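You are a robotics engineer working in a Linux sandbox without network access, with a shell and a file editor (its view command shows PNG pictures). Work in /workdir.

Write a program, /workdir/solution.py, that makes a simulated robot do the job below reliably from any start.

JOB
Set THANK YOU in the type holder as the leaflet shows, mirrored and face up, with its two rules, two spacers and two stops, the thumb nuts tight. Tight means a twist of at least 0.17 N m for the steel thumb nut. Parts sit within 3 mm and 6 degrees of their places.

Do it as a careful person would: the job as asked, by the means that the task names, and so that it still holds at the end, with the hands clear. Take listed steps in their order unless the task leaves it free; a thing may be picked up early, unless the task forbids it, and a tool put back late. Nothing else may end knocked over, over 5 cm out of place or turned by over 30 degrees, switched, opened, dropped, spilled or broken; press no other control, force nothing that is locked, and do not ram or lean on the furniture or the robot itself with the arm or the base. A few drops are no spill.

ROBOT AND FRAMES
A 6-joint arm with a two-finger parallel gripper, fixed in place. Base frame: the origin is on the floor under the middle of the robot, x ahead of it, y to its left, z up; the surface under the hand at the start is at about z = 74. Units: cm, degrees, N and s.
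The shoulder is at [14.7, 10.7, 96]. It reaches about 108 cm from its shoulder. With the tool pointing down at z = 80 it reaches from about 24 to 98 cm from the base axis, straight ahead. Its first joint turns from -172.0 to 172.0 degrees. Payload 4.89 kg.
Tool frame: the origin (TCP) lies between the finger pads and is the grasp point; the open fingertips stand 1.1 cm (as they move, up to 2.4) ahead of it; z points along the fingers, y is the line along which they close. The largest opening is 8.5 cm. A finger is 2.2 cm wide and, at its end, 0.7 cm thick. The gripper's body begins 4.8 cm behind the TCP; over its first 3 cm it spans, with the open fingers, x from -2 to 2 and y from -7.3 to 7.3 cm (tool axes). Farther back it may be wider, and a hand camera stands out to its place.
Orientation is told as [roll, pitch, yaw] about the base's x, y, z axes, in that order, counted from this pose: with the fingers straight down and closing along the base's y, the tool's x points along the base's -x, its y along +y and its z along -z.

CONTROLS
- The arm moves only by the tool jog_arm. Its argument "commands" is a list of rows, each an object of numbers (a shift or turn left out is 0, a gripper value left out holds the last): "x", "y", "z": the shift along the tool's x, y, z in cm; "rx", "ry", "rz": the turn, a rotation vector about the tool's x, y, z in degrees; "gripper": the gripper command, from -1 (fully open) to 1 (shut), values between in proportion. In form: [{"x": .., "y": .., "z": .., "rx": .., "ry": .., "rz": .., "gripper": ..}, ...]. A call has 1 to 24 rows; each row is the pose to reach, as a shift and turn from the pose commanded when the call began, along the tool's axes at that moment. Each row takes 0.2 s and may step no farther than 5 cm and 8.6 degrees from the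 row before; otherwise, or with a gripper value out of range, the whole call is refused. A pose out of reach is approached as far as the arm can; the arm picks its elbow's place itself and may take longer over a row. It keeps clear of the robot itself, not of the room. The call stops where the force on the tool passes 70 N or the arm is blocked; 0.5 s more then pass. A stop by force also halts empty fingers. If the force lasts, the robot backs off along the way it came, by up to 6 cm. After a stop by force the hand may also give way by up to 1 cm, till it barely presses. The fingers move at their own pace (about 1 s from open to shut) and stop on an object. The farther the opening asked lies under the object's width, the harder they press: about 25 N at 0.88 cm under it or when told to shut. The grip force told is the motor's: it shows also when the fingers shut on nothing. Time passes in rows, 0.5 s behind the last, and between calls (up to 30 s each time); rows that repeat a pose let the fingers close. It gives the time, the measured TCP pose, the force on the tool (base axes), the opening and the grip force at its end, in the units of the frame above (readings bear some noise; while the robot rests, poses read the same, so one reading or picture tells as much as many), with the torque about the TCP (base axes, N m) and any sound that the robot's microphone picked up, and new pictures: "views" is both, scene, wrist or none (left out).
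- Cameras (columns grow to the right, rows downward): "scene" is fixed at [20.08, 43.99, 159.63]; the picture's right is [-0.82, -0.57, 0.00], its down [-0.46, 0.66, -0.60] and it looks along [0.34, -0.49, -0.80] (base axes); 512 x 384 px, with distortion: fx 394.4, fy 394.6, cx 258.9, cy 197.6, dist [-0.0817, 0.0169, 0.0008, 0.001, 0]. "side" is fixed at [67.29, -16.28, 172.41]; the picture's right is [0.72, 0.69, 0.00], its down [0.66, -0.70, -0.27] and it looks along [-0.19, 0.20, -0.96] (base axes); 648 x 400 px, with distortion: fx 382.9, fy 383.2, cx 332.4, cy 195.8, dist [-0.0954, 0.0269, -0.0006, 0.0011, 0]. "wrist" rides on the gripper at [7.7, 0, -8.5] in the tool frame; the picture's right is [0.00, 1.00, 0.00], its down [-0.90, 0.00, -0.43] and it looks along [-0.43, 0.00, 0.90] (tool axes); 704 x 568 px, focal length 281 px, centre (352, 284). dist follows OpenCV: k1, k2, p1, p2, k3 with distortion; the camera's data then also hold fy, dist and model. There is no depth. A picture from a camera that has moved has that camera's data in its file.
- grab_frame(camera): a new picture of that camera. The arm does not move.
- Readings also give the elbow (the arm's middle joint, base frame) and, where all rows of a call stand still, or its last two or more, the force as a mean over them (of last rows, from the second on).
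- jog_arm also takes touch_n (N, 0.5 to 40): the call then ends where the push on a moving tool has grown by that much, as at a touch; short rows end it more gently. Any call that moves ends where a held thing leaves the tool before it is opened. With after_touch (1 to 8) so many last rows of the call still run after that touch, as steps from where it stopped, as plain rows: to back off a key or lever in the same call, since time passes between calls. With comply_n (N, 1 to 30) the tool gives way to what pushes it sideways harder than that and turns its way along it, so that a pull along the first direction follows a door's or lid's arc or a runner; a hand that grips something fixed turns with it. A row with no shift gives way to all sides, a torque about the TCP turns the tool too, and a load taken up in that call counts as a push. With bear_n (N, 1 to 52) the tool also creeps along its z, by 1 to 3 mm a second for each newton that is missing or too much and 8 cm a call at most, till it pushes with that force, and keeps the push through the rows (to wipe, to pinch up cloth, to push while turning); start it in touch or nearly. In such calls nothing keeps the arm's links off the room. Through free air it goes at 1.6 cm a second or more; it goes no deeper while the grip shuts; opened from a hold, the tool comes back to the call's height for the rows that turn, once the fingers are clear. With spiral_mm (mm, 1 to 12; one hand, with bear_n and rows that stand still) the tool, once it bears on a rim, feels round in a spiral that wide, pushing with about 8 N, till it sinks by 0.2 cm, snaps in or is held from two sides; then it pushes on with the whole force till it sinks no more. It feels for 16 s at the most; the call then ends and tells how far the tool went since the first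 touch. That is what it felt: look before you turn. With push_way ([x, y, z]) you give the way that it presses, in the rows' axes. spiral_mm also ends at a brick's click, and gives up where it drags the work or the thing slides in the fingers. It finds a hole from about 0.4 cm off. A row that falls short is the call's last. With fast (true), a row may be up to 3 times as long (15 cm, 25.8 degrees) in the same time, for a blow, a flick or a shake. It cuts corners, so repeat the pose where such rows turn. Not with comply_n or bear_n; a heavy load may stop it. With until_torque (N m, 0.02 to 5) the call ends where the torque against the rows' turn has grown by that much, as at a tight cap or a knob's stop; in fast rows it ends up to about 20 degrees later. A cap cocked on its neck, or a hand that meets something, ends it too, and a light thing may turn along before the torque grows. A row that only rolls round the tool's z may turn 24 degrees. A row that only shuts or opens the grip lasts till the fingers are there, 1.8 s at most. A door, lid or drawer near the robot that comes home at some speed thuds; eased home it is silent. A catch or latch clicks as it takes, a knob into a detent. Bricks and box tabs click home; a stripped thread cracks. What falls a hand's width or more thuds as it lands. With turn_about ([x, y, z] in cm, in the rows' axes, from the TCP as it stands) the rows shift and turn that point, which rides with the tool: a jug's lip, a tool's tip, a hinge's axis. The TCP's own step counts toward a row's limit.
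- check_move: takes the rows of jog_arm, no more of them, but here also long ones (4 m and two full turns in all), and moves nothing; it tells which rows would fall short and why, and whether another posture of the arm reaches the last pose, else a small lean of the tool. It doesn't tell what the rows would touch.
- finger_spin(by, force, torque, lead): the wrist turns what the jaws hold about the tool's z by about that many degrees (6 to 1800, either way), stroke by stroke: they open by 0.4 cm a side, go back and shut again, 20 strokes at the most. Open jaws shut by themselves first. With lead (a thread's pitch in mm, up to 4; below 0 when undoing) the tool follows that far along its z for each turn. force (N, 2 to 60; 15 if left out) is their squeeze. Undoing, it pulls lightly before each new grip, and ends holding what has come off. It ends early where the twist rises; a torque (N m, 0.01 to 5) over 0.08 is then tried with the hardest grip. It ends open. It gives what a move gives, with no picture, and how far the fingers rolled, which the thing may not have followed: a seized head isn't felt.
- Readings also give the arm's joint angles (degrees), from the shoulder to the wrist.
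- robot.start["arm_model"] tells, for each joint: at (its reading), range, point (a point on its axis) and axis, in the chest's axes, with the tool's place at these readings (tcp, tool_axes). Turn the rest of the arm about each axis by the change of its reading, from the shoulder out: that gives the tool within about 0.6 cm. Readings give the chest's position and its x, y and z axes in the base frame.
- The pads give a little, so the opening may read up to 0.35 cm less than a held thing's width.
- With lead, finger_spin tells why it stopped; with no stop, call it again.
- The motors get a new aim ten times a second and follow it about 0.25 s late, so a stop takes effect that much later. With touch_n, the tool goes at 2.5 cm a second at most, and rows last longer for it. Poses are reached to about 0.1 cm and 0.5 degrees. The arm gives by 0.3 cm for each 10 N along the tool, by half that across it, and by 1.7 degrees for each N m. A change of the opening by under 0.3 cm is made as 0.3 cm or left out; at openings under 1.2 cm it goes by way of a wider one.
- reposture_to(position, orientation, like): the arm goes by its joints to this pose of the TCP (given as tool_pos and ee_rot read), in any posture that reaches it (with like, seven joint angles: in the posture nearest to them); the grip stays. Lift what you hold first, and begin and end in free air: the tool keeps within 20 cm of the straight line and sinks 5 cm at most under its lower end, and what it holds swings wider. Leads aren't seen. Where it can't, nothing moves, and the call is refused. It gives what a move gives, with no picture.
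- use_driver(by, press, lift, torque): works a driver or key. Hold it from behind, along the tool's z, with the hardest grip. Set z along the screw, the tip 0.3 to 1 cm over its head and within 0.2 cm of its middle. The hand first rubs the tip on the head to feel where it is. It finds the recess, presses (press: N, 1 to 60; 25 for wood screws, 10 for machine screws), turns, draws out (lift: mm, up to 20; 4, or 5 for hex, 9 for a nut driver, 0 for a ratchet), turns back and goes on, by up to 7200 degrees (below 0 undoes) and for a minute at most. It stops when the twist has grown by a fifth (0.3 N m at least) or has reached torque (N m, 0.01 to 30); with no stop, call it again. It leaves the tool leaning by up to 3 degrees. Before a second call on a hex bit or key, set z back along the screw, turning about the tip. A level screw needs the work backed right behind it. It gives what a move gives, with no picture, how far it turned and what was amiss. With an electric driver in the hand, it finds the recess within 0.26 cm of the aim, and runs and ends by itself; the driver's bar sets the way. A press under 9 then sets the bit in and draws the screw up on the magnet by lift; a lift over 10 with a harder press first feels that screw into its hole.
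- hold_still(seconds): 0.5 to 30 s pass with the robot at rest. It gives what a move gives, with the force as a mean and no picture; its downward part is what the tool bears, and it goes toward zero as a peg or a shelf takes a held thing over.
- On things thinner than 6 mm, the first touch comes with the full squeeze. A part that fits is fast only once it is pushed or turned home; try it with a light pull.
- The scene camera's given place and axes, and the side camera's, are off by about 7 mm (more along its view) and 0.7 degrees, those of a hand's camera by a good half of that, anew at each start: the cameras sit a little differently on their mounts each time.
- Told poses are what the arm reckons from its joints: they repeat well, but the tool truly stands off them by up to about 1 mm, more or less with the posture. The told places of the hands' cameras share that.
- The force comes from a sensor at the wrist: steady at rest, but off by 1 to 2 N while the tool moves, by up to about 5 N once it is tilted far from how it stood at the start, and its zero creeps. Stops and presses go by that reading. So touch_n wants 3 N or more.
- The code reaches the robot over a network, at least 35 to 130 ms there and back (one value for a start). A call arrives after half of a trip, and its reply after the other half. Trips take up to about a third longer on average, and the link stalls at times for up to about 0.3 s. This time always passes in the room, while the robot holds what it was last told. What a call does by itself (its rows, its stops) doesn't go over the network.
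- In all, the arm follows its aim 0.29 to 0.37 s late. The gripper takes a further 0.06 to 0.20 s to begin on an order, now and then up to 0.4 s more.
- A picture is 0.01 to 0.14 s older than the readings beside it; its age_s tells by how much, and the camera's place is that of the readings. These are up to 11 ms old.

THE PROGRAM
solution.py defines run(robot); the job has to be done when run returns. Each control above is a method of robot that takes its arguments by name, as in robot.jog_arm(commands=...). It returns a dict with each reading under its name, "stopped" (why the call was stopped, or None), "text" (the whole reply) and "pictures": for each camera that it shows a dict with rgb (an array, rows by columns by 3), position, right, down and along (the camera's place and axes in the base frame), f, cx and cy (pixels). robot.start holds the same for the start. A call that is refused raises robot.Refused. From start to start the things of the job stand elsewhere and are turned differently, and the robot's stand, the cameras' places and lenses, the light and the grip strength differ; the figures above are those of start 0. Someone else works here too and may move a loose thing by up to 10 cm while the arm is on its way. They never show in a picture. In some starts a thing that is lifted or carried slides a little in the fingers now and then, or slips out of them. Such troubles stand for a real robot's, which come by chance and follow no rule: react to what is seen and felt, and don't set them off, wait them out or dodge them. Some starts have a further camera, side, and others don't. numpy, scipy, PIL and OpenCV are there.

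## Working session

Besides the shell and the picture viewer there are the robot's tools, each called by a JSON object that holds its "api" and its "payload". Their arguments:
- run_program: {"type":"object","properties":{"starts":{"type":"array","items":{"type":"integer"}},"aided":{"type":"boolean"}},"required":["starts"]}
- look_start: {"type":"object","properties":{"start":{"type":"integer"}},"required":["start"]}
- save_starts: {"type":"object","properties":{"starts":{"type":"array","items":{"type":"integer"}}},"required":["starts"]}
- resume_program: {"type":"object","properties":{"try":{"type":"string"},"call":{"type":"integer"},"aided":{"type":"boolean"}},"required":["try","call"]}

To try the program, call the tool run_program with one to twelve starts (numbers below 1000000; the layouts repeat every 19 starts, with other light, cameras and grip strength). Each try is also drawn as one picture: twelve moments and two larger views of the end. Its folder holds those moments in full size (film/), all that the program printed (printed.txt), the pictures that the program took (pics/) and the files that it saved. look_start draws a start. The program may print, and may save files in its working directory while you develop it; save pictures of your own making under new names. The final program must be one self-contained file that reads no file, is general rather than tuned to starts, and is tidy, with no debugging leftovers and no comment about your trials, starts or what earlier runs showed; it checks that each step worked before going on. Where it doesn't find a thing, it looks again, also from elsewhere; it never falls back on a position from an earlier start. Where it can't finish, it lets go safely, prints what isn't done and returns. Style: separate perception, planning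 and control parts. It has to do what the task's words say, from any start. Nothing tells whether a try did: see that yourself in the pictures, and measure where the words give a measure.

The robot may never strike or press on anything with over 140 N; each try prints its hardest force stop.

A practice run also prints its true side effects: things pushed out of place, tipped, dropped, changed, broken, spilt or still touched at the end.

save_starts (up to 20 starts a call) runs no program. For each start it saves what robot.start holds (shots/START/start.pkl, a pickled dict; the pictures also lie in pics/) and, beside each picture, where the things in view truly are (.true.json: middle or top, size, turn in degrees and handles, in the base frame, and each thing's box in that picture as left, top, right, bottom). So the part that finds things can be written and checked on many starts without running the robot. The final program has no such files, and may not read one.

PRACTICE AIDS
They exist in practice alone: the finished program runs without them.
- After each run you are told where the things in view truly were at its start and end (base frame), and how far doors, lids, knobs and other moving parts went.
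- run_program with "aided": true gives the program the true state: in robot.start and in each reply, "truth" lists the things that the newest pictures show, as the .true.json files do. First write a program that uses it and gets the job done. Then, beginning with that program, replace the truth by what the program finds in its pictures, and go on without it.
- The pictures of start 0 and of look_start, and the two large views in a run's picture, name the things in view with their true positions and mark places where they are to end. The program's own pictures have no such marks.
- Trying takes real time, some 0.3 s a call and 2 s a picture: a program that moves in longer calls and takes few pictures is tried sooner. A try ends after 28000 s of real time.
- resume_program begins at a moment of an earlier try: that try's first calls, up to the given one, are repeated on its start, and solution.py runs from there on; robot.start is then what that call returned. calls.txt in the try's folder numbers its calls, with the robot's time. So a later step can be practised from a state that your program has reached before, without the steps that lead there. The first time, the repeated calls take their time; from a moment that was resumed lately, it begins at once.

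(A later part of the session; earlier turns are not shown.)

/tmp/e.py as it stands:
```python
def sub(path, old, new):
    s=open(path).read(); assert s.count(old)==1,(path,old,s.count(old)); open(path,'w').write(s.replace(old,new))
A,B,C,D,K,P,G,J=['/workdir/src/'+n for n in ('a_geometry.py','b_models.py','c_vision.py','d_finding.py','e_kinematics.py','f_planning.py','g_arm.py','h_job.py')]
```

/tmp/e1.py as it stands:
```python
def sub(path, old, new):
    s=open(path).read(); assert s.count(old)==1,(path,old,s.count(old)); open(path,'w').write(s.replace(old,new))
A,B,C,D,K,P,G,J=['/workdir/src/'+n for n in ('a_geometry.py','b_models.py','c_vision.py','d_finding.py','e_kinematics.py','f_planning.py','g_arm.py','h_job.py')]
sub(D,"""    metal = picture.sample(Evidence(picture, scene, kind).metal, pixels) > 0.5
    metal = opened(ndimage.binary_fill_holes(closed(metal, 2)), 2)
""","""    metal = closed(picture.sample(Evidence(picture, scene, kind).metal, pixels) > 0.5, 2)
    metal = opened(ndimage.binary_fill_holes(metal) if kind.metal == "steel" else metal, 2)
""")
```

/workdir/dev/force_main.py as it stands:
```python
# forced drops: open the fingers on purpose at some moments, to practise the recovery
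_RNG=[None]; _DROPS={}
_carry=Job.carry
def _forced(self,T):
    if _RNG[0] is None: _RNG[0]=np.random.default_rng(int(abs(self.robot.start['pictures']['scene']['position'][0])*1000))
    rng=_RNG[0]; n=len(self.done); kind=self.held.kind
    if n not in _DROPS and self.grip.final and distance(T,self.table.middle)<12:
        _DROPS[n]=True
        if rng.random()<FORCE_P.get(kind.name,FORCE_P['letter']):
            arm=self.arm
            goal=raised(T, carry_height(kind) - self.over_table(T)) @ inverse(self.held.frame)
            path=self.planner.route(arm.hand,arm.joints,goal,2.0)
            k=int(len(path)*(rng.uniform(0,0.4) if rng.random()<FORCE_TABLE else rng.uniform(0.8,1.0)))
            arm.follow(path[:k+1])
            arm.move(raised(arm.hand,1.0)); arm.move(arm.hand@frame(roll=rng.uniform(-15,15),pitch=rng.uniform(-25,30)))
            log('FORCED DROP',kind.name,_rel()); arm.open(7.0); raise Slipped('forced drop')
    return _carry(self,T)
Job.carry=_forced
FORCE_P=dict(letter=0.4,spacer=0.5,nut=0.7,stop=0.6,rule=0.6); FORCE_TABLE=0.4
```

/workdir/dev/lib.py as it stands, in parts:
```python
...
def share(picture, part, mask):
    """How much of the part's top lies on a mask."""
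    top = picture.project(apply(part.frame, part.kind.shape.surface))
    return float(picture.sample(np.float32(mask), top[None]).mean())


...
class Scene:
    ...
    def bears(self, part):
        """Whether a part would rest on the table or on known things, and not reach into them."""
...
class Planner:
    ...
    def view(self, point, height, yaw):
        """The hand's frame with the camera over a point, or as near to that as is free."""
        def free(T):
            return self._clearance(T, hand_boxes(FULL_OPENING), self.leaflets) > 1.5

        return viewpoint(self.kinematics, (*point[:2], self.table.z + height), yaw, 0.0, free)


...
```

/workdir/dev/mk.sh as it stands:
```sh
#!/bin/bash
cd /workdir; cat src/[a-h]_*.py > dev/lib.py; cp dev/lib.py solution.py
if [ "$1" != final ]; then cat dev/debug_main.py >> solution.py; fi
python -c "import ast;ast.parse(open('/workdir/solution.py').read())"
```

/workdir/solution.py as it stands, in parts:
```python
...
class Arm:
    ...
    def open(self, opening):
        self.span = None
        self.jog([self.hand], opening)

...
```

```bash
cd /workdir; grep -n "binary_fill_holes" src/d_finding.py; cd dev; time OMP_NUM_THREADS=1 timeout 550 python t_loc2.py "on and e['kind'] in ('nut','spacer')" /tmp/r3.pkl
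```

```text
462:    metal = opened(ndimage.binary_fill_holes(metal) if kind.metal == "steel" else metal, 2)
87 good 28 old good 20
good q/fill nu0.57/0.19 nu0.57/0.49 nu0.58/0.25 nu0.61/0.29 nu0.62/0.32 nu0.63/0.31 nu0.63/0.52 nu0.64/0.49 nu0.64/0.45 nu0.67/0.44 nu0.68/0.44 nu0.68/0.50 nu0.69/0.54 sp0.70/0.05 nu0.73/0.30 sp0.73/0.46 sp0.74/0.49 nu0.74/0.57 nu0.75/0.49 nu0.79/0.66 sp0.82/0.44 sp0.86/0.55 sp0.87/0.76 sp0.88/0.55 sp0.88/0.55
low fill sp0.70/0.05 nu0.57/0.19 nu0.58/0.25 nu0.61/0.29 nu0.73/0.30 nu0.63/0.31 nu0.62/0.32 nu0.67/0.44 sp0.96/0.44 nu0.68/0.44 sp0.82/0.44 nu0.64/0.45 sp0.73/0.46 nu0.57/0.49 nu0.64/0.49
53.0 nut off 12.1 old q0.45 d12.6 new q0.34 d12.3 tilt 54 fill 0.37
92.0 nut off 7.8 old q0.39 d8.2 new q0.40 d8.3 tilt 7 fill 0.21
97.0 nut off 7.4 old q0.36 d6.4 new q0.38 d6.8 tilt 42 fill 0.02
97.1 nut off 8.1 old q0.46 d7.4 new q0.43 d8.7 tilt 38 fill 0.19
105.0 spacer off 7.0 old q0.31 d6.6 new q0.31 d7.0 tilt 54 fill 0.06
108.1 nut off 8.8 old q0.43 d9.2 new q0.40 d10.1 tilt 4 fill 0.03
124.0 nut off 7.4 old q0.37 d8.3 new q0.45 d10.3 tilt 7 fill 0.03
146.0 nut off 5.0 old q0.36 d5.6 new q0.57 d0.6 tilt 0 fill 0.31
146.1 nut off 5.5 old q0.65 d6.7 new q0.56 d0.7 tilt 0 fill 0.29
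147.0 nut off 11.2 old q0.43 d11.9 new q0.30 d12.7 tilt 0 fill 0.02
147.1 nut off 8.8 old q0.44 d8.1 new q0.41 d9.3 tilt 0 fill 0.09
147.2 nut off 6.5 old q0.70 d6.6 new q0.54 d0.7 tilt 0 fill 0.24
148.0 nut off 13.8 old q0.51 d13.7 new q0.39 d13.4 tilt 0 fill 0.00
148.1 nut off 8.6 old q0.44 d9.0 new q0.38 d8.5 tilt 0 fill 0.05
149.0 nut off 7.8 old q0.59 d7.8 new q0.45 d7.4 tilt 0 fill 0.01
150.0 nut off 7.4 old q0.58 d5.9 new q0.48 d6.5 tilt 0 fill 0.04
151.0 nut off 7.5 old q0.40 d8.3 new q0.36 d8.3 tilt 0 fill 0.20
151.1 nut off 5.4 old q0.51 d5.5 new q0.53 d0.8 tilt 0 fill 0.31
152.0 nut off 7.5 old q0.39 d8.6 new q0.39 d8.1 tilt 0 fill 0.03
153.0 nut off 7.4 old q0.40 d8.7 new q0.36 d8.1 tilt 0 fill 0.03
153.1 nut off 5.3 old q0.48 d5.8 new q0.60 d0.7 tilt 0 fill 0.30
154.1 nut off 7.4 old q0.36 d6.1 new q0.36 d8.5 tilt 0 fill 0.21
155.0 nut off 5.6 old q0.50 d6.2 new q0.53 d0.4 tilt 0 fill 0.28
155.1 nut off 7.3 old q0.37 d8.1 new q0.33 d8.4 tilt 0 fill 0.01
156.0 nut off 13.9 old q0.42 d11.7 new q0.43 d14.1 tilt 0 fill 0.00
156.1 nut off 7.4 old q0.28 d6.7 new q0.27 d7.5 tilt 0 fill 0.01
156.2 nut off 5.3 old q0.50 d4.8 new q0.53 d0.6 tilt 0 fill 0.27
157.0 nut off 5.5 old q0.61 d6.7 new q0.50 d0.7 tilt 0 fill 0.29
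158.0 nut off 9.3 old q0.42 d9.8 new q0.45 d9.0 tilt 0 fill 0.12
158.1 nut off 6.6 old q0.52 d6.2 new q0.52 d0.8 tilt 0 fill 0.33
196.0 spacer off 8.7 old q0.38 d13.2 new q0.39 d10.0 tilt 0 fill 0.11
196.1 spacer off 14.2 old q0.40 d14.6 new q0.35 d12.4 tilt 0 fill 0.02
196.2 spacer off 8.6 old q0.39 d13.1 new q0.37 d11.1 tilt 0 fill 0.11
197.0 spacer off 15.2 old q0.36 d14.9 new q0.36 d14.7 tilt 0 fill 0.14
197.1 spacer off 8.7 old q0.43 d10.1 new q0.53 d10.0 tilt 0 fill 0.12
198.0 spacer off 14.7 old q0.44 d14.6 new q0.37 d14.7 tilt 0 fill 0.08
198.2 spacer off 10.0 old q0.36 d13.0 new q0.39 d10.1 tilt 0 fill 0.14
199.0 spacer off 15.2 old q0.42 d14.6 new q0.50 d14.7 tilt 0 fill 0.18
199.1 spacer off 8.6 old q0.46 d10.0 new q0.47 d9.8 tilt 0 fill 0.08
200.0 spacer off 14.7 old q0.33 d14.5 new q0.35 d14.7 tilt 0 fill 0.11
200.3 spacer off 9.9 old q0.50 d10.1 new q0.50 d10.2 tilt 0 fill 0.11
201.0 spacer off 14.6 old q0.42 d14.5 new q0.31 d14.9 tilt 0 fill 0.03
201.1 spacer off 10.0 old q0.38 d13.0 new q0.46 d10.1 tilt 0 fill 0.10
202.0 spacer off 15.2 old q0.41 d14.8 new q0.39 d14.7 tilt 0 fill 0.12
202.1 spacer off 8.7 old q0.46 d9.2 new q0.46 d10.0 tilt 0 fill 0.09
203.0 spacer off 14.9 old q0.34 d14.6 new q0.32 d14.8 tilt 0 fill 0.09
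203.1 spacer off 5.6 old q0.24 d5.4 new q0.41 d4.4 tilt 0 fill 0.03
203.2 spacer off 9.1 old q0.55 d13.2 new q0.57 d10.1 tilt 0 fill 0.01
204.0 spacer off 15.1 old q0.38 d14.8 new q0.38 d14.6 tilt 0 fill 0.13
204.1 spacer off 12.4 old q0.50 d12.6 new q0.39 d14.9 tilt 0 fill 0.11
205.0 spacer off 15.3 old q0.36 d14.7 new q0.34 d15.2 tilt 0 fill 0.12
205.1 spacer off 12.5 old q0.49 d12.3 new q0.39 d14.8 tilt 0 fill 0.05
206.0 spacer off 15.2 old q0.30 d14.7 new q0.42 d15.2 tilt 0 fill 0.08
206.1 spacer off 12.3 old q0.46 d12.3 new q0.44 d12.3 tilt 0 fill 0.02
207.1 spacer off 12.2 old q0.45 d12.5 new q0.48 d12.2 tilt 0 fill 0.03
228.0 spacer off 8.5 old q0.28 d6.2 new q0.29 d7.9 tilt 21 fill 0.01
259.0 nut off 6.7 old q0.38 d7.9 new q0.59 d11.4 tilt 87 fill 0.10
real	3m11.949s
user	6m8.424s
sys	0m7.471s
```

```bash
cd /workdir; cat /tmp/e.py - > /tmp/e1.py <<'E'
sub(D,"""    fitted = [(part, count) for part, count in fitted if scene.bears(part)]
""","""    fitted = [(part, count) for part, count in fitted if scene.bears(part)]
    for part, _ in fitted:  # many things have fitting edges, so some of its metal has to show too
        shown = np.mean([share(view.picture, part, view.metal >= 0) for view in evidence])
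        part.quality -= max(0.0, 0.25 - shown)
""")
sub(J,"(0.4 if point is self.near else 0.55)","(0.45 if point is self.near else 0.55)")
E
python /tmp/e1.py; bash dev/mk.sh; awk 'length>100' src/*.py; cd dev; time OMP_NUM_THREADS=1 timeout 550 python t_loc2.py "on and e['kind'] in ('nut','spacer')" /tmp/r3.pkl | awk 'NR<=3 || $7+0>=0 {print}' | grep -v "new q0\.[0-3]"
```

```text
87 good 28 old good 20
good q/fill nu0.50/0.19 nu0.57/0.25 nu0.57/0.49 nu0.61/0.29 nu0.62/0.32 nu0.63/0.31 nu0.63/0.52 nu0.64/0.49 nu0.64/0.45 nu0.67/0.44 nu0.68/0.44 nu0.68/0.50 nu0.69/0.54 sp0.70/0.05 nu0.73/0.30 sp0.73/0.46 sp0.74/0.49 nu0.74/0.57 nu0.75/0.49 nu0.79/0.66 sp0.82/0.44 sp0.86/0.55 sp0.87/0.76 sp0.88/0.55 sp0.88/0.55
low fill sp0.70/0.05 nu0.50/0.19 nu0.57/0.25 nu0.61/0.29 nu0.73/0.30 nu0.63/0.31 nu0.62/0.32 nu0.67/0.44 sp0.96/0.44 nu0.68/0.44 sp0.82/0.44 nu0.64/0.45 sp0.73/0.46 nu0.57/0.49 nu0.64/0.49
146.0 nut off 5.0 old q0.36 d5.6 new q0.57 d0.6 tilt 0 fill 0.31
146.1 nut off 5.5 old q0.65 d6.7 new q0.56 d0.7 tilt 0 fill 0.29
147.2 nut off 6.5 old q0.70 d6.6 new q0.51 d0.7 tilt 0 fill 0.24
150.0 nut off 7.4 old q0.58 d5.9 new q0.48 d6.0 tilt 0 fill 0.35
151.1 nut off 5.4 old q0.51 d5.5 new q0.53 d0.8 tilt 0 fill 0.31
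153.1 nut off 5.3 old q0.48 d5.8 new q0.60 d0.7 tilt 0 fill 0.30
155.0 nut off 5.6 old q0.50 d6.2 new q0.53 d0.4 tilt 0 fill 0.28
156.2 nut off 5.3 old q0.50 d4.8 new q0.53 d0.6 tilt 0 fill 0.27
157.0 nut off 5.5 old q0.61 d6.7 new q0.50 d0.7 tilt 0 fill 0.29
158.1 nut off 6.6 old q0.52 d6.2 new q0.52 d0.8 tilt 0 fill 0.33
259.0 nut off 6.7 old q0.38 d7.9 new q0.43 d11.4 tilt 87 fill 0.10
real	3m12.110s
user	6m9.760s
sys	0m7.492s
```

```bash
cd /workdir; bash dev/mk.sh; cat dev/force_main.py >> solution.py; python -c "import ast;ast.parse(open('solution.py').read())"
```

```text
(no output)
```

{"api": "run_program", "payload": {"starts": [11,29,5,14]}}

```text
start 11: the program ran to its end; ended at 1865 s after 837 calls; force stops 0; side effects: none; picture: runs/029_start11/film.png
truly, at the start (base frame, cm): brass letter t middle [68.3, 23.3, 75.2], turned -67.0 degrees; brass letter h middle [82.1, 20.8, 75.2], turned 69.0 degrees; brass letter a middle [57.3, 12.3, 75.2], turned 41.0 degrees; brass letter n middle [58.9, 6.1, 75.2], turned 48.0 degrees; brass letter k middle [64.0, 29.7, 75.2], turned 101.0 degrees; blank spacer middle [49.1, 8.1, 75.0], turned -161.0 degrees; brass letter y middle [50.1, 18.5, 75.2], turned -81.0 degrees; brass letter o middle [65.8, -9.4, 75.2], turned -131.0 degrees; brass letter u middle [59.4, 21.4, 75.2], turned -32.0 degrees; blank spacer middle [61.1, -4.8, 75.0], turned 114.0 degrees; brass rule middle [56.2, -21.7, 75.2], turned 103.0 degrees; line stop middle [85.3, -28.7, 75.0], turned 161.0 degrees; brass rule middle [81.0, -8.8, 75.2], turned 59.0 degrees; line stop middle [91.2, -21.8, 75.0], turned 117.0 degrees; steel thumb nut middle [60.6, 1.0, 74.6], turned -77.0 degrees; steel thumb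 nut middle [83.5, 12.0, 74.6], turned -71.0 degrees
truly, at the end (base frame, cm): brass letter t middle [74.3, -0.7, 75.8], turned -90.0 degrees; brass letter h middle [74.3, 1.2, 75.8], turned 90.0 degrees; brass letter a middle [74.3, 3.3, 75.8], turned -90.0 degrees; brass letter n middle [74.3, 5.5, 75.8], turned 90.0 degrees; brass letter k middle [74.3, 7.5, 75.8], turned -90.0 degrees; blank spacer middle [69.7, 7.5, 75.6], turned -90.0 degrees; brass letter y middle [69.7, 1.4, 75.8], turned -90.0 degrees; brass letter o middle [69.7, 3.5, 75.8], turned -90.0 degrees; brass letter u middle [69.7, 5.6, 75.8], turned -90.0 degrees; blank spacer middle [69.7, -0.6, 75.6], turned 90.0 degrees; brass rule middle [65.7, 3.5, 75.8], turned -90.0 degrees; line stop middle [69.7, 11.5, 75.6], turned -89.0 degrees; brass rule middle [78.2, 3.5, 75.8], turned -90.0 degrees; line stop middle [74.3, 11.5, 75.6], turned -90.0 degrees; steel thumb nut middle [69.7, 13.3, 76.1], turned -59.0 degrees; steel thumb nut middle [74.3, 13.3, 76.1], turned -174.0 degrees
T of line 1: forced drop
H of line 1: forced drop
spacer of line 2: forced drop
O of line 2: the O is no longer where it was
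O of line 2: forced drop
U of line 2: forced drop
U of line 2: the part slipped out of the fingers
spacer of line 2: the part slipped out of the fingers
nut of line 1: forced drop
nut of line 1: the nut could not be grasped where it lay
nut of line 2: the part slipped out of the fingers
rule of line 1: the part slipped out of the fingers
rule of line 1: forced drop
rule of line 1: the rule could not be grasped where it lay
rule of line 2: forced drop
THANK YOU is set.

start 29: the program ran to its end; ended at 1545 s after 681 calls; force stops 0; side effects: none; picture: runs/029_start29/film.png
truly, at the start (base frame, cm): brass letter t middle [67.1, 13.1, 75.2], turned 18.0 degrees; brass letter h middle [60.8, -12.9, 75.2], turned -113.0 degrees; brass letter a middle [57.2, 39.1, 75.2], turned 136.0 degrees; brass letter n middle [59.4, 17.8, 75.2], turned 11.0 degrees; brass letter k middle [38.1, 23.6, 75.2], turned -19.0 degrees; blank spacer middle [56.8, -22.4, 75.0], turned 153.0 degrees; brass letter y middle [65.9, 27.0, 75.2], turned -163.0 degrees; brass letter o middle [50.5, 18.3, 75.2], turned 118.0 degrees; brass letter u middle [73.3, 5.9, 75.2], turned -63.0 degrees; blank spacer middle [51.2, -10.1, 75.0], turned -32.0 degrees; brass rule middle [76.1, -25.0, 75.2], turned 151.0 degrees; line stop middle [72.6, 12.3, 75.0], turned 90.0 degrees; brass rule middle [38.2, -18.6, 75.2], turned -56.0 degrees; line stop middle [46.7, 6.7, 75.0], turned -92.0 degrees; steel thumb nut middle [70.1, -36.8, 74.6], turned 29.0 degrees; steel thumb nut middle [51.8, -19.0, 74.6], turned 38.0 degrees
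truly, at the end (base frame, cm): brass letter t middle [64.3, -5.7, 75.8], turned -90.0 degrees; brass letter h middle [64.3, -3.8, 75.8], turned -90.0 degrees; brass letter a middle [64.3, -1.7, 75.8], turned -90.0 degrees; brass letter n middle [64.3, 0.5, 75.8], turned -90.0 degrees; brass letter k middle [64.3, 2.5, 75.8], turned -90.0 degrees; blank spacer middle [59.7, 2.5, 75.6], turned 90.0 degrees; brass letter y middle [59.7, -3.6, 75.8], turned -90.0 degrees; brass letter o middle [59.7, -1.5, 75.8], turned -90.0 degrees; brass letter u middle [59.7, 0.6, 75.8], turned -90.0 degrees; blank spacer middle [59.7, -5.6, 75.6], turned -90.0 degrees; brass rule middle [55.8, -1.6, 75.8], turned 90.0 degrees; line stop middle [64.3, 6.5, 75.6], turned -90.0 degrees; brass rule middle [68.3, -1.5, 75.8], turned 90.0 degrees; line stop middle [59.7, 6.6, 75.6], turned -90.0 degrees; steel thumb nut middle [59.7, 8.3, 76.1], turned 39.0 degrees; steel thumb nut middle [64.3, 8.3, 76.1], turned 9.0 degrees
T of line 1: forced drop
H of line 1: forced drop
K of line 1: the part slipped out of the fingers
U of line 2: forced drop
U of line 2: the part slipped out of the fingers
spacer of line 2: forced drop
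stop of line 1: forced drop
nut of line 1: forced drop
nut of line 2: the part slipped out of the fingers
rule of line 1: forced drop
rule of line 1: the rule could not be grasped where it lay
rule of line 2: forced drop
THANK YOU is set.

start 5: the program ran to its end; ended at 1017 s after 549 calls; force stops 0; side effects: none; picture: runs/029_start5/film.png
truly, at the start (base frame, cm): brass letter t middle [67.0, 33.0, 75.2], turned -14.0 degrees; brass letter h middle [68.6, 26.0, 75.2], turned 10.0 degrees; brass letter a middle [52.7, 42.3, 75.2], turned -109.0 degrees; brass letter n middle [67.3, 40.3, 75.2], turned -34.0 degrees; brass letter k middle [41.1, 19.0, 75.2], turned -133.0 degrees; blank spacer middle [71.1, -13.4, 75.0], turned 33.0 degrees; brass letter y middle [76.2, 35.1, 75.2], turned 147.0 degrees; brass letter o middle [48.4, 13.5, 75.2], turned -175.0 degrees; brass letter u middle [46.2, 20.0, 75.2], turned 33.0 degrees; blank spacer middle [59.5, -27.2, 75.0], turned 67.0 degrees; brass rule middle [55.3, 17.3, 75.2], turned -113.0 degrees; line stop middle [60.1, -9.1, 75.0], turned 84.0 degrees; brass rule middle [71.9, -24.3, 75.2], turned -145.0 degrees; line stop middle [49.5, -10.8, 75.0], turned 125.0 degrees; steel thumb nut middle [87.5, -25.0, 74.6], turned -76.0 degrees; steel thumb nut middle [68.3, -7.9, 74.6], turned 35.0 degrees
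truly, at the end (base frame, cm): brass letter t middle [69.3, -0.7, 75.8], turned -90.0 degrees; brass letter h middle [69.3, 1.2, 75.8], turned -90.0 degrees; brass letter a middle [69.3, 3.3, 75.8], turned -90.0 degrees; brass letter n middle [69.3, 5.5, 75.8], turned 90.0 degrees; brass letter k middle [69.3, 7.5, 75.8], turned -91.0 degrees; blank spacer middle [64.7, -0.6, 75.6], turned 90.0 degrees; brass letter y middle [64.7, 1.4, 75.8], turned -90.0 degrees; brass letter o middle [64.7, 3.5, 75.8], turned 90.0 degrees; brass letter u middle [64.7, 5.6, 75.8], turned -90.0 degrees; blank spacer middle [64.7, 7.5, 75.6], turned 90.0 degrees; brass rule middle [55.3, 17.3, 75.2], turned -113.0 degrees; line stop middle [69.3, 11.6, 75.6], turned -90.0 degrees; brass rule middle [71.9, -24.3, 75.2], turned -145.0 degrees; line stop middle [64.7, 11.5, 75.6], turned -90.0 degrees; steel thumb nut middle [87.5, -25.0, 74.6], turned -76.0 degrees; steel thumb nut middle [63.0, 23.1, 75.1], turned -180.0 degrees
A of line 1: forced drop
N of line 1: forced drop
N of line 1: the N could not be grasped where it lay
spacer of line 2: forced drop
O of line 2: forced drop
O of line 2: the part slipped out of the fingers
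spacer of line 2: forced drop
spacer of line 2: the fingers touched something beside the spacer
stop of line 2: forced drop
nut of line 1: the part slipped out of the fingers
nut of line 1: forced drop
Stopped (Missing): no loose nut was found
Not done: nut of line 1; nut of line 2; rule of line 1; rule of line 2

start 14: the program ran to its end; ended at 2131 s after 910 calls; force stops 0; side effects: none; picture: runs/029_start14/film.png
truly, at the start (base frame, cm): brass letter t middle [47.9, -9.1, 75.2], turned -60.0 degrees; brass letter h middle [47.9, 2.3, 75.2], turned -125.0 degrees; brass letter a middle [72.2, 17.5, 75.2], turned -91.0 degrees; brass letter n middle [54.9, -8.3, 75.2], turned -56.0 degrees; brass letter k middle [75.9, 28.2, 75.2], turned -54.0 degrees; blank spacer middle [71.8, -22.7, 75.0], turned -71.0 degrees; brass letter y middle [52.8, 5.8, 75.2], turned 126.0 degrees; brass letter o middle [76.7, 1.3, 75.2], turned -85.0 degrees; brass letter u middle [62.6, 9.3, 75.2], turned -106.0 degrees; blank spacer middle [64.8, -24.4, 75.0], turned 45.0 degrees; brass rule middle [61.4, -47.9, 75.2], turned 31.0 degrees; line stop middle [44.7, -24.9, 75.0], turned -169.0 degrees; brass rule middle [73.8, -32.4, 75.2], turned 25.0 degrees; line stop middle [56.6, -27.2, 75.0], turned -166.0 degrees; steel thumb nut middle [76.5, -17.7, 74.6], turned -154.0 degrees; steel thumb nut middle [87.3, -46.4, 74.6], turned 103.0 degrees
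truly, at the end (base frame, cm): brass letter t middle [69.3, -15.7, 75.8], turned -90.0 degrees; brass letter h middle [69.3, -13.8, 75.8], turned -90.0 degrees; brass letter a middle [69.3, -11.7, 75.8], turned -90.0 degrees; brass letter n middle [69.3, -9.5, 75.8], turned 90.0 degrees; brass letter k middle [69.3, -7.5, 75.8], turned -89.0 degrees; blank spacer middle [64.7, -15.6, 75.6], turned -90.0 degrees; brass letter y middle [64.7, -13.6, 75.8], turned -90.0 degrees; brass letter o middle [64.7, -11.5, 75.8], turned 90.0 degrees; brass letter u middle [64.7, -9.5, 75.8], turned -90.0 degrees; blank spacer middle [64.7, -7.5, 75.6], turned 90.0 degrees; brass rule middle [61.4, -47.9, 75.2], turned 31.0 degrees; line stop middle [64.7, -3.6, 75.6], turned -90.0 degrees; brass rule middle [50.9, -0.1, 75.2], turned 151.0 degrees; line stop middle [69.3, -3.5, 75.6], turned -90.0 degrees; steel thumb nut middle [69.3, -1.7, 76.1], turned 167.0 degrees; steel thumb nut middle [64.7, -1.7, 76.1], turned 25.0 degrees
T of line 1: the fingers missed the T
A of line 1: forced drop
N of line 1: forced drop
spacer of line 2: forced drop
O of line 2: forced drop
U of line 2: the part slipped out of the fingers
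U of line 2: forced drop
spacer of line 2: the part slipped out of the fingers
spacer of line 2: forced drop
stop of line 1: forced drop
stop of line 2: forced drop
nut of line 1: forced drop
nut of line 1: the nut has slid in the fingers
nut of line 2: the part slipped out of the fingers
rule of line 1: forced drop
rule of line 1: there is no free place on the table
rule of line 1: there is no free place on the table
rule of line 1: there is no free place on the table
rule of line 1: there is no free place on the table
rule of line 1: there is no free place on the table
rule of line 1: there is no free place on the table
rule of line 1: there is no free place on the table
rule of line 1: there is no free place on the table
rule of line 1: there is no free place on the table
rule of line 1: there is no free place on the table
rule of line 1: there is no free place on the table
rule of line 1: the part slipped out of the fingers
rule of line 1: the part slipped out of the fingers
Stopped (Trouble): the rule of line 1 could not be set
Not done: rule of line 1; rule of line 2
```

```bash
cd /workdir; grep -n "STEP nut of line 1" -A400 runs/029_start5/log.txt | cut -c1-200 | sed 's/  */ /g' | grep -v " look \| go " | tail -60
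```

```text
362:STEP nut of line 1
363- plan_grasp nut q0.87 r25 [68.251 -7.897 73.949 0. -0. 0. ] -> hand [ 68.3 -7.9 76.7 0. -0. -90. ] c0.0 span 2.28 final True open 4.0
365- plan_grasp nut q0.82 r21 [68.301 -7.898 73.949 0. -0. 0. ] -> hand [ 68.3 -7.9 76.7 0. -0. -90. ] c0.0 span 2.28 final True open 4.0
366- feel [-0. -0. -3.5] 6 -> False H[ 6.282 1.282 2.731 0. -0.1 -0.42 ] F[-0.3, 0.9, 0.6]
367- grip True 2.28 2.24 21.3
368- SLIP from P[ 6.295 1.282 0. 0. -0.1 -0.42 ] to P[ 6.265 1.262 4.24 0. -0.1 -0.42 ] t 841.1 842.6 stopped in row 4: the held thing left the tool; the commanded pose is now the
369-PRINT nut of line 1: the part slipped out of the fingers
375- locate nut at [5.921 2.676] q0.77 mid [5.913 2.711 0.657] up [0.007 0.02 1. ] world [69.699 -7.52 74.606]
376- search nut q0.77 insp True [5.913 2.711 0.657]
377- plan_grasp nut q0.77 r15 [ 69.712 -7.524 73.956 1.14 -0.405 -89.988] -> hand [ 69.7 -7.5 76.7 1.2 0.2 -120. ] c0.0 span 2.28 final True open 4.0
378- feel [ 0.06 -0.04 -3.42] 6 -> False H[ 5.903 2.702 2.781 1.2 0.5 -29.82 ] F[-0.7, 1.1, -0.4]
379- grip True 2.28 2.27 21.6
380-FORCED DROP nut P[-13.19 2.558 5.15 -2.5 0.4 -2.92 ]
381-PRINT nut of line 1: forced drop
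387- locate nut at [-12.427 5.446] q0.62 mid [-12.446 5.277 2.237] up [ 0.063 0.075 -0.995] world [72.259 10.84 76.186]
388- search nut q0.62 insp True [-12.446 5.277 2.237]
389- plan_grasp nut q0.62 r15 [ 72.307 10.881 76.833 175.708 -3.601 -89.71 ] -> hand [ 71.3 9.9 78. -0.8 54.4 -135.5] c27.7 span 2.28 final False open 4.0
390- feel [-0.02 0.02 -3.58] 6 -> False H[-11.457 4.348 3.991 -0.3 54.5 -45.22 ] F[-0.7, 0.5, 1.5]
391- grip True 2.28 2.27 21.7
392- feel [ 0. 0. -5.09] 4 -> True P[-25.146 -4.047 1.31 89.95 -89.827 90.33 ] F[-1.2, -0.8, 0.0]
393- put_down H[-26.089 -4.107 11.801 -0.2 -29.9 0.38 ]
399- locate nut at [-24.629 -4.053] q0.41 mid [-24.746 -3.657 1.04 ] up [ 0. -0.999 -0.039] world [63.321 23.137 74.989]
407- locate nut at [12.754 20.043] q0.39 mid [12.658 21.497 1.047] up [-0. -0.8 0.599] world [ 88.487 -14.259 74.996]
413- locate nut at [12.433 17.954] q0.28 mid [12.237 23.899 0.687] up [-0. -0.803 -0.596] world [ 90.89 -13.837 74.636]
423-Traceback (most recent call last):
424- File "solution.py", line 2247, in _c
425- try: return _co(self,step,*a)
426- ~~~^^^^^^^^^^^^^^
427- File "solution.py", line 2138, in carry_out
428- self.attempt(step)
429- ~~~~~~~~~~~~^^^^^^
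430- File "solution.py", line 2106, in attempt
431- part = self.find(kind)
432- File "solution.py", line 1861, in find
433- return self.search(kind)
434- ~~~~~~~~~~~^^^^^^
435- File "solution.py", line 2208, in g
436- r=f(*a,**k)
437- File "solution.py", line 1855, in search
438- raise Missing(f"no loose {kind.name} was found")
439-<run_path>.Missing: no loose nut was found
440-
441-PRINT Stopped (Missing): no loose nut was found
442-PRINT Not done: nut of line 1; nut of line 2; rule of line 1; rule of line 2
443-END done 12 cpu 134
```

```bash
cd /workdir; grep -n "STEP rule of line 1" -A400 runs/029_start14/log.txt | cut -c1-200 | sed 's/  */ /g' | head -70; cat src/f_planning.py
```

```text
539:STEP rule of line 1
540- plan_grasp rule q0.85 r28 [ 73.802 -32.381 73.987 0. -0. 25.337] -> hand [ 73.8 -32.4 77.6 0. -0. 25.3] c0.0 span 1.27 final True open 3.0
541- look #165 t=1649
542- plan_grasp rule q0.84 r23 [ 73.816 -32.351 73.987 0. -0. 25.28 ] -> hand [ 73.8 -32.4 77.6 0. -0. 25.3] c0.0 span 1.27 final True open 3.0
543- feel [-0. -0. -3.53] 6 -> False H[ 15.708 6.817 3.553 -0.2 -0.2 115.318] F[1.3, -1.3, -0.9]
544- grip True 1.27 1.28 31.3
545-FORCED DROP rule P[-4.452 6.264 6.313 0. 26.1 15.418]
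546-PRINT rule of line 1: forced drop
547- look #166 t=1671
548- look #167 t=1673
549- look #168 t=1676
550- look #169 t=1679
551- look #170 t=1681
552- locate rule at [-4.923 6.327] q0.88 mid [-4.553 6.116 2.266] up [0. 1. 0.021] world [ 73.116 -12.059 76.253]
553- search rule q0.88 insp True [-4.553 6.116 2.266]
554- plan_grasp rule q0.88 r15 [ 71.951 -11.95 76.228 88.807 -0.015 84.646] -> hand [ 73.2 -10.2 78.5 1.6 -40. -96.4] c23.9 span 2.34 final False open 3.1
555- feel [ 0.07 -0.01 -3.36] 6 -> False H[ -6.322 6.19 4.573 1.8 -40.2 -6.382] F[2.8, 0.0, 0.3]
556- grip True 2.34 2.32 31.9
557- feel [ 0. 0. -5.8] 4 -> True P[ -8.733 -17.085 8.008 -102.018 -89.693 5.313] F[-2.5, -1.0, -4.3]
558- feel [ 0. 0. -5.84] 4 -> True P[ -4.687 -17.158 7.829 -179.885 -89.807 83.633] F[-1.4, -1.5, -4.8]
559- feel [ 0. 0. -5.83] 4 -> True P[-12.599 -17.208 7.727 90. -89.8 173.818] F[-2.1, -0.9, -4.9]
560-PRINT rule of line 1: there is no free place on the table
561- feel [ 0. 0. -5.85] 4 -> True P[ -8.636 -17.162 7.628 37.773 -89.837 -134.208] F[-2.1, -0.7, -4.8]
562- feel [ 0. 0. -5.75] 4 -> True P[ -4.652 -17.203 7.575 90. -90. 171.937] F[-2.2, -0.8, -4.4]
563- feel [ 0. 0. -5.86] 4 -> True P[ -16.534 -17.126 7.51 -122.667 -89.881 26.162] F[-2.5, -1.9, -4.2]
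564-PRINT rule of line 1: there is no free place on the table
565- feel [ 0. 0. -5.79] 4 -> True P[ -12.624 -17.106 7.432 -142.016 -89.837 45.488] F[-2.1, -0.7, -4.8]
566- feel [ 0. 0. -5.81] 4 -> True P[ -8.66 -17.17 7.435 37.562 -89.51 -134.103] F[-2.1, -0.4, -4.7]
567- feel [ 0. 0. -5.87] 4 -> True P[ -16.571 -21.228 7.364 -158.574 -89.724 62.199] F[-2.1, -1.6, -3.2]
568-PRINT rule of line 1: there is no free place on the table
569- feel [ 0. 0. -5.74] 4 -> True P[ -12.633 -17.147 7.42 57.202 -89.881 -154.061] F[-3.3, -0.6, -5.2]
570- feel [ 0. 0. -5.85] 4 -> True P[ -16.567 -17.126 7.354 -107.744 -89.79 11.239] F[-2.2, -1.9, -2.5]
571- feel [ 0. 0. -5.82] 4 -> True P[-16.564 -21.137 7.342 -0.077 -89.871 -96.759] F[-1.6, -2.4, -2.5]
572-PRINT rule of line 1: there is no free place on the table
573- feel [ 0. 0. -5.82] 4 -> True P[ -12.666 -17.119 7.378 80.795 -89.595 -177.154] F[-2.0, -0.4, -4.8]
574- feel [ 0. 0. -5.8] 4 -> True P[ -16.62 -17.166 7.372 77.832 -89.693 -174.29 ] F[-2.3, -1.4, -5.2]
575- feel [ 0. 0. -5.85] 4 -> True P[ -16.598 -21.193 7.354 57.137 -89.762 -153.372] F[-2.3, -1.6, -2.3]
576-PRINT rule of line 1: there is no free place on the table
577- feel [ 0. 0. -5.82] 4 -> True P[ -12.608 -17.153 7.562 -142.016 -89.837 45.888] F[-2.2, -1.3, -4.8]
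578- feel [ 0. 0. -5.81] 4 -> True P[ -16.643 -17.163 7.388 -102.018 -89.693 5.913] F[-1.8, -0.9, -5.2]
579- feel [ 0. 0. -5.87] 4 -> True P[-16.616 -21.204 7.315 90. -90. 178.365] F[-1.9, -2.4, -3.6]
580-PRINT rule of line 1: there is no free place on the table
581- feel [ 0. 0. -5.78] 4 -> True P[ -12.634 -17.125 7.329 57.072 -89.643 -153.183] F[-1.7, -0.7, -4.9]
582- feel [ 0. 0. -5.89] 4 -> True P[ -16.637 -17.181 7.262 -130.356 -89.605 34.081] F[-1.8, -1.2, -5.0]
583- feel [ 0. 0. -5.74] 4 -> True P[ -16.658 -21.184 7.289 57.072 -89.643 -153.483] F[-1.6, -0.5, -4.3]
584-PRINT rule of line 1: there is no free place on the table
585- feel [ 0. 0. -5.83] 4 -> True P[ -12.717 -17.122 7.25 -122.667 -89.881 26.562] F[-2.1, -0.8, -4.9]
586- feel [ 0. 0. -5.8] 4 -> True P[ -16.638 -17.177 7.264 57.137 -89.762 -153.272] F[-2.0, -1.0, -4.9]
587- feel [ 0. 0. -5.82] 4 -> True P[ -16.6 -21.169 7.23 -179.847 -89.743 83.971] F[-1.4, -1.4, -2.3]
588-PRINT rule of line 1: there is no free place on the table
589- feel [ 0. 0. -5.81] 4 -> True P[-12.655 -17.151 7.246 -77.982 -89.693 -18.277] F[-1.8, -0.7, -4.5]
590- feel [ 0. 0. -5.84] 4 -> True P[-16.646 -17.079 7.281 134.13 -89.722 129.318] F[-2.8, -1.8, -5.2]
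591- feel [ 0. 0. -5.84] 4 -> True P[-16.618 -21.167 7.256 113.337 -89.673 150.333] F[-1.9, -1.2, -5.2]
592-PRINT rule of line 1: there is no free place on the table
593- feel [ 0. 0. -5.85] 4 -> True P[-12.592 -17.114 7.256 -77.982 -89.693 -18.677] F[-1.8, -1.1, -2.4]
594- feel [ 0. 0. -5.91] 4 -> True P[-16.637 -17.148 7.462 -0.077 -89.871 -96.259] F[-2.2, -0.4, -4.2]
595- feel [ 0. 0. -5.85] 4 -> True P[-16.676 -21.153 7.465 152.729 -89.783 110.818] F[-2.5, -1.6, -4.5]
596-PRINT rule of line 1: there is no free place on the table
597- feel [ 0. 0. -5.78] 4 -> True P[-12.674 -17.185 7.421 -0.115 -89.807 -96.697] F[-1.5, -1.3, -2.3]
598- feel [ 0. 0. -5.86] 4 -> True P[ -16.578 -17.162 7.394 -107.744 -89.79 11.139] F[-2.1, -1.1, -2.3]
599- feel [ 0. 0. -5.79] 4 -> True P[ -16.714 -21.113 7.467 27.271 -89.783 -123.683] F[-2.9, -0.2, -4.7]
600-PRINT rule of line 1: there is no free place on the table
601- SLIP from P[ -16.694 -21.153 9.967 27.271 -89.783 -123.683] to P[-11.395 -17.304 12.16 90.551 -58.999 173.343] t 2020.0 2023.4 stopped in row 13: the held thing left the tool; the comm
602-PRINT rule of line 1: the part slipped out of the fingers
603- look #171 t=2030
604- look #172 t=2032
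605- look #173 t=2034
606- look #174 t=2037
607- look #175 t=2040
608- locate rule at [-17.777 -16.641] q0.83 mid [-17.958 -16.816 0.689] up [ 0.001 1. -0.011] world [50.188 1.354 74.676]
# ======================================================================================
# Planning: the steps, grasps and ways
# ======================================================================================

@dataclass(eq=False)
class Step:
    """A part of a kind is to stand at `place`, in the holder's frame."""
    kind: Kind
    place: np.ndarray

    def __str__(self):
        return f"{self.kind.name} of line {1 if self.place[1, 3] > 0 else 2}"

    def holds(self, part, holder):
        """Whether a part sits in this step's place; a nut need only be on its stud."""
        error = inverse(holder @ self.place) @ part.frame
        if self.kind is NUT:
            return distance(error, np.eye(4)) < 0.4 and tilt_of(error) < 15
        turn = wrap(yaw_of(error), self.kind.period)
        return np.linalg.norm(error[:3, 3]) < 0.22 and max(tilt_of(error), abs(turn)) < 4


def leaflet_steps():
    """The leaflet's order: both lines from the end wall on, the stops, the nuts, the rules."""
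    steps = []
    for side, text in ((1, "THANK"), (-1, " YOU ")):
        x = -BEVEL
        for sign in text:
            kind = LETTERS.get(sign, SPACER)
            steps.append(Step(kind, frame(x - kind.length / 2, side * LINE_Y, FLOOR_Z)))
            x -= kind.length
    for kind, x, y, z in ((STOP, STUD_X - STOP_HOLE, LINE_Y, FLOOR_Z),
                          (NUT, STUD_X, LINE_Y, FLOOR_Z + STOP_FLAT),
                          (RULE, SLOT_X / 2, RULE_Y, FLOOR_Z)):
        steps += [Step(kind, frame(x, side * y, z)) for side in (1, -1)]
    return steps


HEADROOM = 2.2  # between the table and the body of the hand


def carry_height(kind):
    """How high over the table a part is carried: above all else, even if it hangs askew."""
    return 4.0 + 0.1 * kind.length


def flips_needed(kind, T):
    """How many quarter turns in the hand stand up a part that lies as in the frame T."""
    axis = np.abs(T[2, :3]).argmax()
    if kind is SPACER:
        return int(axis == 1)
    if axis == 2:
        return 0 if T[2, 2] > 0 else 2
    return 2 if kind is RULE and axis == 1 else 1


def lowest_corner(boxes, frames):
    """The level of the lowest corner of some boxes, for one frame or an array of them."""
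    points = np.concatenate([corners(box) for box in boxes])
    return (frames[..., 2, :3] @ points.T).min(-1) + frames[..., 2, 3]


@dataclass
class Grip:
    """A way to hold a part: the hand in the part's frame and the width between the pads."""
    hand: np.ndarray
    span: float
    cost: float
    rest: np.ndarray    # how the part comes to lie on the table when it is put down
    final: bool         # whether the part can be set in the holder with this grip


def setting_grips(kind):
    """The grips to set a part with, which spare the rails and its neighbours; best first."""
    over_rails = RAIL_Z - FLOOR_Z + 0.1
    inside = min(0.0, kind.length / 2 - FINGER_HALF - 0.15)
    if kind is STOP:
        ways = [(1.7, 0.6, 0)]
    elif kind is NUT:
        ways = [(0.0, 0.3, 0)]
    elif kind is RULE:
        ways = [(x, over_rails, 0) for x in (0.0, -1.0, 1.0)]
    else:
        ways = [(inside, over_rails, turn) for turn in (0, 180)]
    hands = [frame(x, 0, tip + finger_reach(kind.width), yaw=turn) for x, tip, turn in ways]
    return [Grip(hand, kind.width, min(i, 1), np.eye(4), True) for i, hand in enumerate(hands)]


def bearing_points(kind, axis):
    """Points midway between jaws that close along an axis, where both of them would bear."""
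    if kind is NUT and axis < 2:
        return np.linspace((0, 0, COLLAR), (0, 0, kind.height), 12)
    half = kind.half * (0.7 if kind is NUT else 1.0) - 0.02
    lines = [np.linspace(-h, h, round(2 * h / 0.15) + 1) for h in half]
    lines[axis] = [0.0]
    points = apply(kind.middle, np.stack(np.meshgrid(*lines), -1).reshape(-1, 3))
    ends = [points + side * np.eye(3)[axis] * (kind.half[axis] - 0.25) for side in (1, -1)]
    outside = [np.min([box_distance(end, box) for box in kind.shape.boxes], axis=0) for end in ends]
    return points[np.maximum(*outside) < 0.02]


@functools.cache
def moving_grips(kind):
    """Grips just to move a part, each with the most upright way of putting it down; best first."""
    faces = {tuple(turn[2, :3]): turn for turn in QUARTER_TURNS}.values()
    rests = [raised(turn, np.abs(turn[2, :3]) @ kind.half) @ inverse(kind.middle) for turn in faces]
    flips = np.array([[flips_needed(kind, rest)] for rest in rests])
    shifts = np.array([frame(x, 0, z)
                       for x in np.arange(-0.7, 0.8, 0.35) for z in np.arange(-0.9, 0.7, 0.15)])
    grips = []
    for turn, pitch, along in itertools.product(QUARTER_TURNS, range(-40, 50, 10),
                                                (0, 1.7, -1.7) if kind.length > 5 else (0,)):
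        axis = np.abs(turn[:3, 1]).argmax()
        span = 2 * kind.half[axis]
        if span > FULL_OPENING - 1.7 or (along and axis == 0):
            continue
        tips = frame(along) @ kind.middle @ turn @ frame(pitch=pitch) @ shifts
        points = (bearing_points(kind, axis) - tips[:, None, :3, 3]) @ tips[0, :3, :3]
        bite = np.minimum(points[..., 2], 0.25 + FINGER_HALF - np.abs(points[..., 0])).max(1)
        hands = tips @ frame(z=finger_reach(span))
        resting = np.array(rests)[:, None] @ hands
        drop = np.maximum(0.15 - lowest_corner(finger_boxes(span), resting), 0)
        free = (drop < 0.25) & (lowest_corner(HAND_BODY, resting) > HEADROOM)
        costs = np.where(free, 20 * flips + 10 * drop + 4 * (1 - resting[..., 2, 2]), np.inf)
        palm = ((corners(kind.box) - hands[:, None, :3, 3]) @ tips[0, :3, 2]).max(1)
        for i in np.flatnonzero((bite > 0.45) & (palm < 3.8) & free.any(0)):
            off_centre = abs(shifts[i, 0, 3]) + abs(along) / 2
            cost = costs[:, i].min() + 8 * max(0.0, 1.1 - bite[i]) + off_centre
            grips.append(Grip(hands[i], span, cost, rests[costs[:, i].argmin()], False))
    return sorted(grips, key=lambda grip: grip.cost)


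@dataclass
class Grasp:
    """A grip on a part as it lies: the hand's frame, and the opening to get there with."""
    grip: Grip
    hand: np.ndarray
    opening: float

    def backed_off(self, length):
        """The hand on its way in, which is as steep as the pads allow."""
        way = np.cross(self.hand[:3, 1], np.cross((0, 0, 1), self.hand[:3, 1]))
        return frame(*length * way / np.linalg.norm(way)) @ self.hand

    @property
    def hover(self):
        return self.backed_off(8.0)


class Planner:
    """Finds poses and ways for the hand that the arm reaches and that touch nothing."""

    def __init__(self, kinematics, scene):
        self.kinematics, self.scene, self.table = kinematics, scene, scene.table
        self.leaflets = np.concatenate([np.zeros((0, 3))] + [
            apply(T, lid_points(boxes[0], 1.0) + (0, 0, 0.6)) for boxes, T in self.table.leaflets])

    def _obstacles(self, near, without=None):
        """Points on top of everything around a place."""
        scene, table = self.scene, self.table
        parts = [part for part in scene.loose + scene.set if part is not without]
        points = np.concatenate([apply(table.holder, HOLDER.surface), self.leaflets,
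                                 np.c_[scene.clutter, np.full(len(scene.clutter), table.z + 2.6)]]
                                + [apply(part.frame, part.kind.shape.surface) for part in parts])
        away = np.linalg.norm(points[:, :2] - near[:2, 3], axis=1)
        return points[away < 10 + 2 * (points[:, 2] - table.z)]

    @staticmethod
    def _clearance(hand, boxes, points):
        """How far some boxes of the hand stay from the nearest of some points."""
        local = apply(inverse(hand), points)
        return min(box_distance(local, box).min(initial=9.0) for box in boxes)

    def _fit_in(self, hand, span, points, least):
        """A cost for the fingers being close to things at a pose, and their best opening."""
        shut = self._clearance(hand, hand_boxes(span), points)
        options = [(math.inf, span)]
        for extra, cost in ((1.7, 0.0), (0.8, 0.7)) if shut > least else ():
            fingers = finger_boxes(span + extra)
            room = min(shut, self._clearance(hand, fingers, points))
            if room > least and lowest_corner(fingers, hand) > self.table.z - 0.05:
                options.append((cost + 8 * max(0.0, 0.4 - room), span + extra))
        return min(options)

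    @staticmethod
    def _to_set(part):
        """The grips to set a part with as it stands, each with the hand's frame."""
        turns = np.arange(0, 360, max(part.kind.period, 15)) if tilt_of(part.frame) < 8 else ()
        for grip, turn in itertools.product(setting_grips(part.kind), turns):
            yield grip, part.frame @ frame(yaw=turn) @ grip.hand

    def _to_move(self, part):
        """The grips to move a part with that keep the hand off the table, likewise."""
        kind, level, grips = part.kind, self.table.z, moving_grips(part.kind)
        turns = range(0, 90, 15) if kind is NUT and abs(part.frame[2, 2]) > 0.98 else (0,)
        frames = np.array([part.frame @ frame(yaw=turn) for turn in turns])
        hands = frames @ np.array([[grip.hand] for grip in grips])
        for i, j in np.argwhere(lowest_corner(HAND_BODY, hands) > level + HEADROOM):
            if lowest_corner(finger_boxes(grips[i].span), hands[i, j]) > level + 0.14:
                yield grips[i], hands[i, j]

    def grasp(self, part, hand_now, room=0.0):
        """The best grasp of a part that leaves the fingers some room, or None."""
        points = self._obstacles(part.frame, without=part)
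        return (self._best(self._to_set(part), points, hand_now, room + 0.03)
                or self._best(self._to_move(part), points, hand_now, room + 0.1))

    def _best(self, candidates, points, hand_now, room):
        """The cheapest grasp among candidates that come with the cheapest grips first."""
        best, lowest, out_of_reach = None, math.inf, set()
        for grip, hand in candidates:
            if grip.cost >= lowest:
                break
            turn = abs(wrap(yaw_of(hand) - yaw_of(hand_now)))
            cost = grip.cost + 4 * (1 - hand[2, 2]) + turn / 360
            attitude = tuple(np.round(hand[:3, :3], 2).flat)
            if cost >= lowest or attitude in out_of_reach:
                continue
            closeness, opening = self._fit_in(hand, grip.span, points, room)
            grasp = Grasp(grip, hand, opening)
            if cost + closeness < lowest:
                if self.reaches(grasp.hand, grasp.hover):
                    best, lowest = grasp, cost + closeness
                else:
                    out_of_reach.add(attitude)
        return best

    def reaches(self, *hands):
        """Whether the arm reaches some frames, its wrist well off the table and the leaflets."""
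        for hand in hands:
            joints = self.kinematics.joints(hand)
            if joints is None:
                return False
            wrist = self.kinematics.wrist(joints)
            apart = np.linalg.norm(self.leaflets[:, None] - wrist, axis=2).min(initial=99)
            if wrist[:, 2].min() < self.table.z + 12 or apart < 8:
                return False
        return True

    def way_out(self, part, hand_now, failed):
        """For a part that is hemmed in: the shut fingers on its top, and a shift to free it."""
        low, high = part.heights
        points = self._obstacles(part.frame, without=part)
        beside = points[points[:, 2] > low + 0.3] * (1, 1, 0) + (0, 0, part.middle[2])

        def crowding(shift):
            gaps = box_distance(apply(inverse(part.frame), beside - shift), part.kind.box)
            return np.exp(-gaps).sum() + 100 * (gaps < -0.25).sum()

        def rank(shift):
            repeats = sum(math.dist(shift, other) < 2.8 for other in failed)
            return repeats, crowding(shift / 2) + crowding(shift)

        shifts = [2.5 * (self.table.holder @ frame(yaw=turn))[:3, 0] for turn in range(0, 360, 15)]
        for turn in (0, 30, -30, 60, -60, 90):
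            hand = frame(*part.middle[:2], high + finger_reach(0), yaw=yaw_of(hand_now) + turn)
            clear = self._clearance(hand, hand_boxes(0), points) > 0.1
            if clear and self.reaches(hand, raised(hand, 6)):
                return hand, min(shifts, key=rank)
        raise Trouble(f"the fingers cannot get at the {part.kind.name}")

    def free_places(self, held, rest, hand_now):
        """Frames on bare table where a held part can be put down and taken up again, best first."""
        kind, yaw = held.kind, yaw_of(hand_now) - yaw_of(rest @ inverse(held.frame))
        middle = self.table.middle
        places = [middle @ frame(x, y) for x in range(-36, 37, 4) for y in range(-32, 5, 4)]
        for place in sorted(places, key=lambda T: distance(T, hand_now) + distance(T, middle)):
            points = self._obstacles(place)
            room = np.linalg.norm(points[:, :2] - place[:2, 3], axis=1).min(initial=99)
            if room < max(kind.length / 2 + 2, 4.5):
                continue
            for turn in (0, 45, -45, 90, -90, 135, -135, 180):
                T = frame(*place[:3, 3], yaw=yaw + turn) @ rest
                hand = T @ inverse(held.frame)
                if (self._clearance(hand, hand_boxes(5.0), points) > 1.0
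                        and self.reaches(hand, raised(hand, 12))
                        and self._leads_on(Part(kind, T), hand)):
                    yield T
                    break

    def _leads_on(self, part, hand):
        """Whether a part can be taken from where it lies to be set, or to be turned further up."""
        grasp = self.grasp(part.plain(self.table.holder), hand)
        if grasp is None:
            return False
        before, after = (flips_needed(part.kind, T) for T in (part.frame, grasp.grip.rest))
        return grasp.grip.final or after < before

    def route(self, hand, joints, goal, shift):
        """A path to a goal above the parts. The hand travels upright, and past the leaflets."""
        def upright(T):
            return [frame(*T[:3, 3] + (0, 0, 5), yaw=yaw_of(T))] if tilt_of(T) > 25 else []

        def before_leaflets(T):
            back = max(0.0, apply(inverse(self.table.middle), T[:3, 3])[1])
            return frame(*-back * self.table.middle[:3, 1]) @ T

        first, last = ((upright(T) or [T])[0] for T in (hand, goal))
        best, widest = None, -math.inf
        for via in ([], [first], [last], [first, last]):
            waypoints = upright(hand) + [before_leaflets(T) for T in via] + upright(goal) + [goal]
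            path = self.kinematics.path(hand, joints, waypoints, shift)
            room = min(self._clearance(T, hand_boxes(5.0), self.leaflets) for T in path)
            if room > widest + 0.2:
                best, widest = path, room
            if room > 1.0:
                break
        if widest < -0.3:
            raise Trouble("a leaflet is in the way")
        return best

    def view(self, point, height, yaw):
        """The hand's frame with the camera over a point, or as near to that as is free."""
        def free(T):
            return self._clearance(T, hand_boxes(FULL_OPENING), self.leaflets) > 1.5

        return viewpoint(self.kinematics, (*point[:2], self.table.z + height), yaw, 0.0, free)


def viewpoint(kinematics, eye, yaw, pitch, free=lambda T: True):
    """The hand's frame that puts the camera at a point, drawn toward mid-reach if need be."""
    outward = frame(yaw=kinematics.bearing(eye))[:3, 0] * np.sign(kinematics.radius(eye) - 50)
    for back, turn in itertools.product(range(0, 40, 2), (0, 25, -25)):
        T = frame(*eye - back * outward, pitch=pitch, yaw=yaw + turn) @ frame(*-CAMERA_IN_HAND)
        if kinematics.joints(T) is not None and free(T):
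            return T
    raise Trouble("a viewpoint is out of reach")
```

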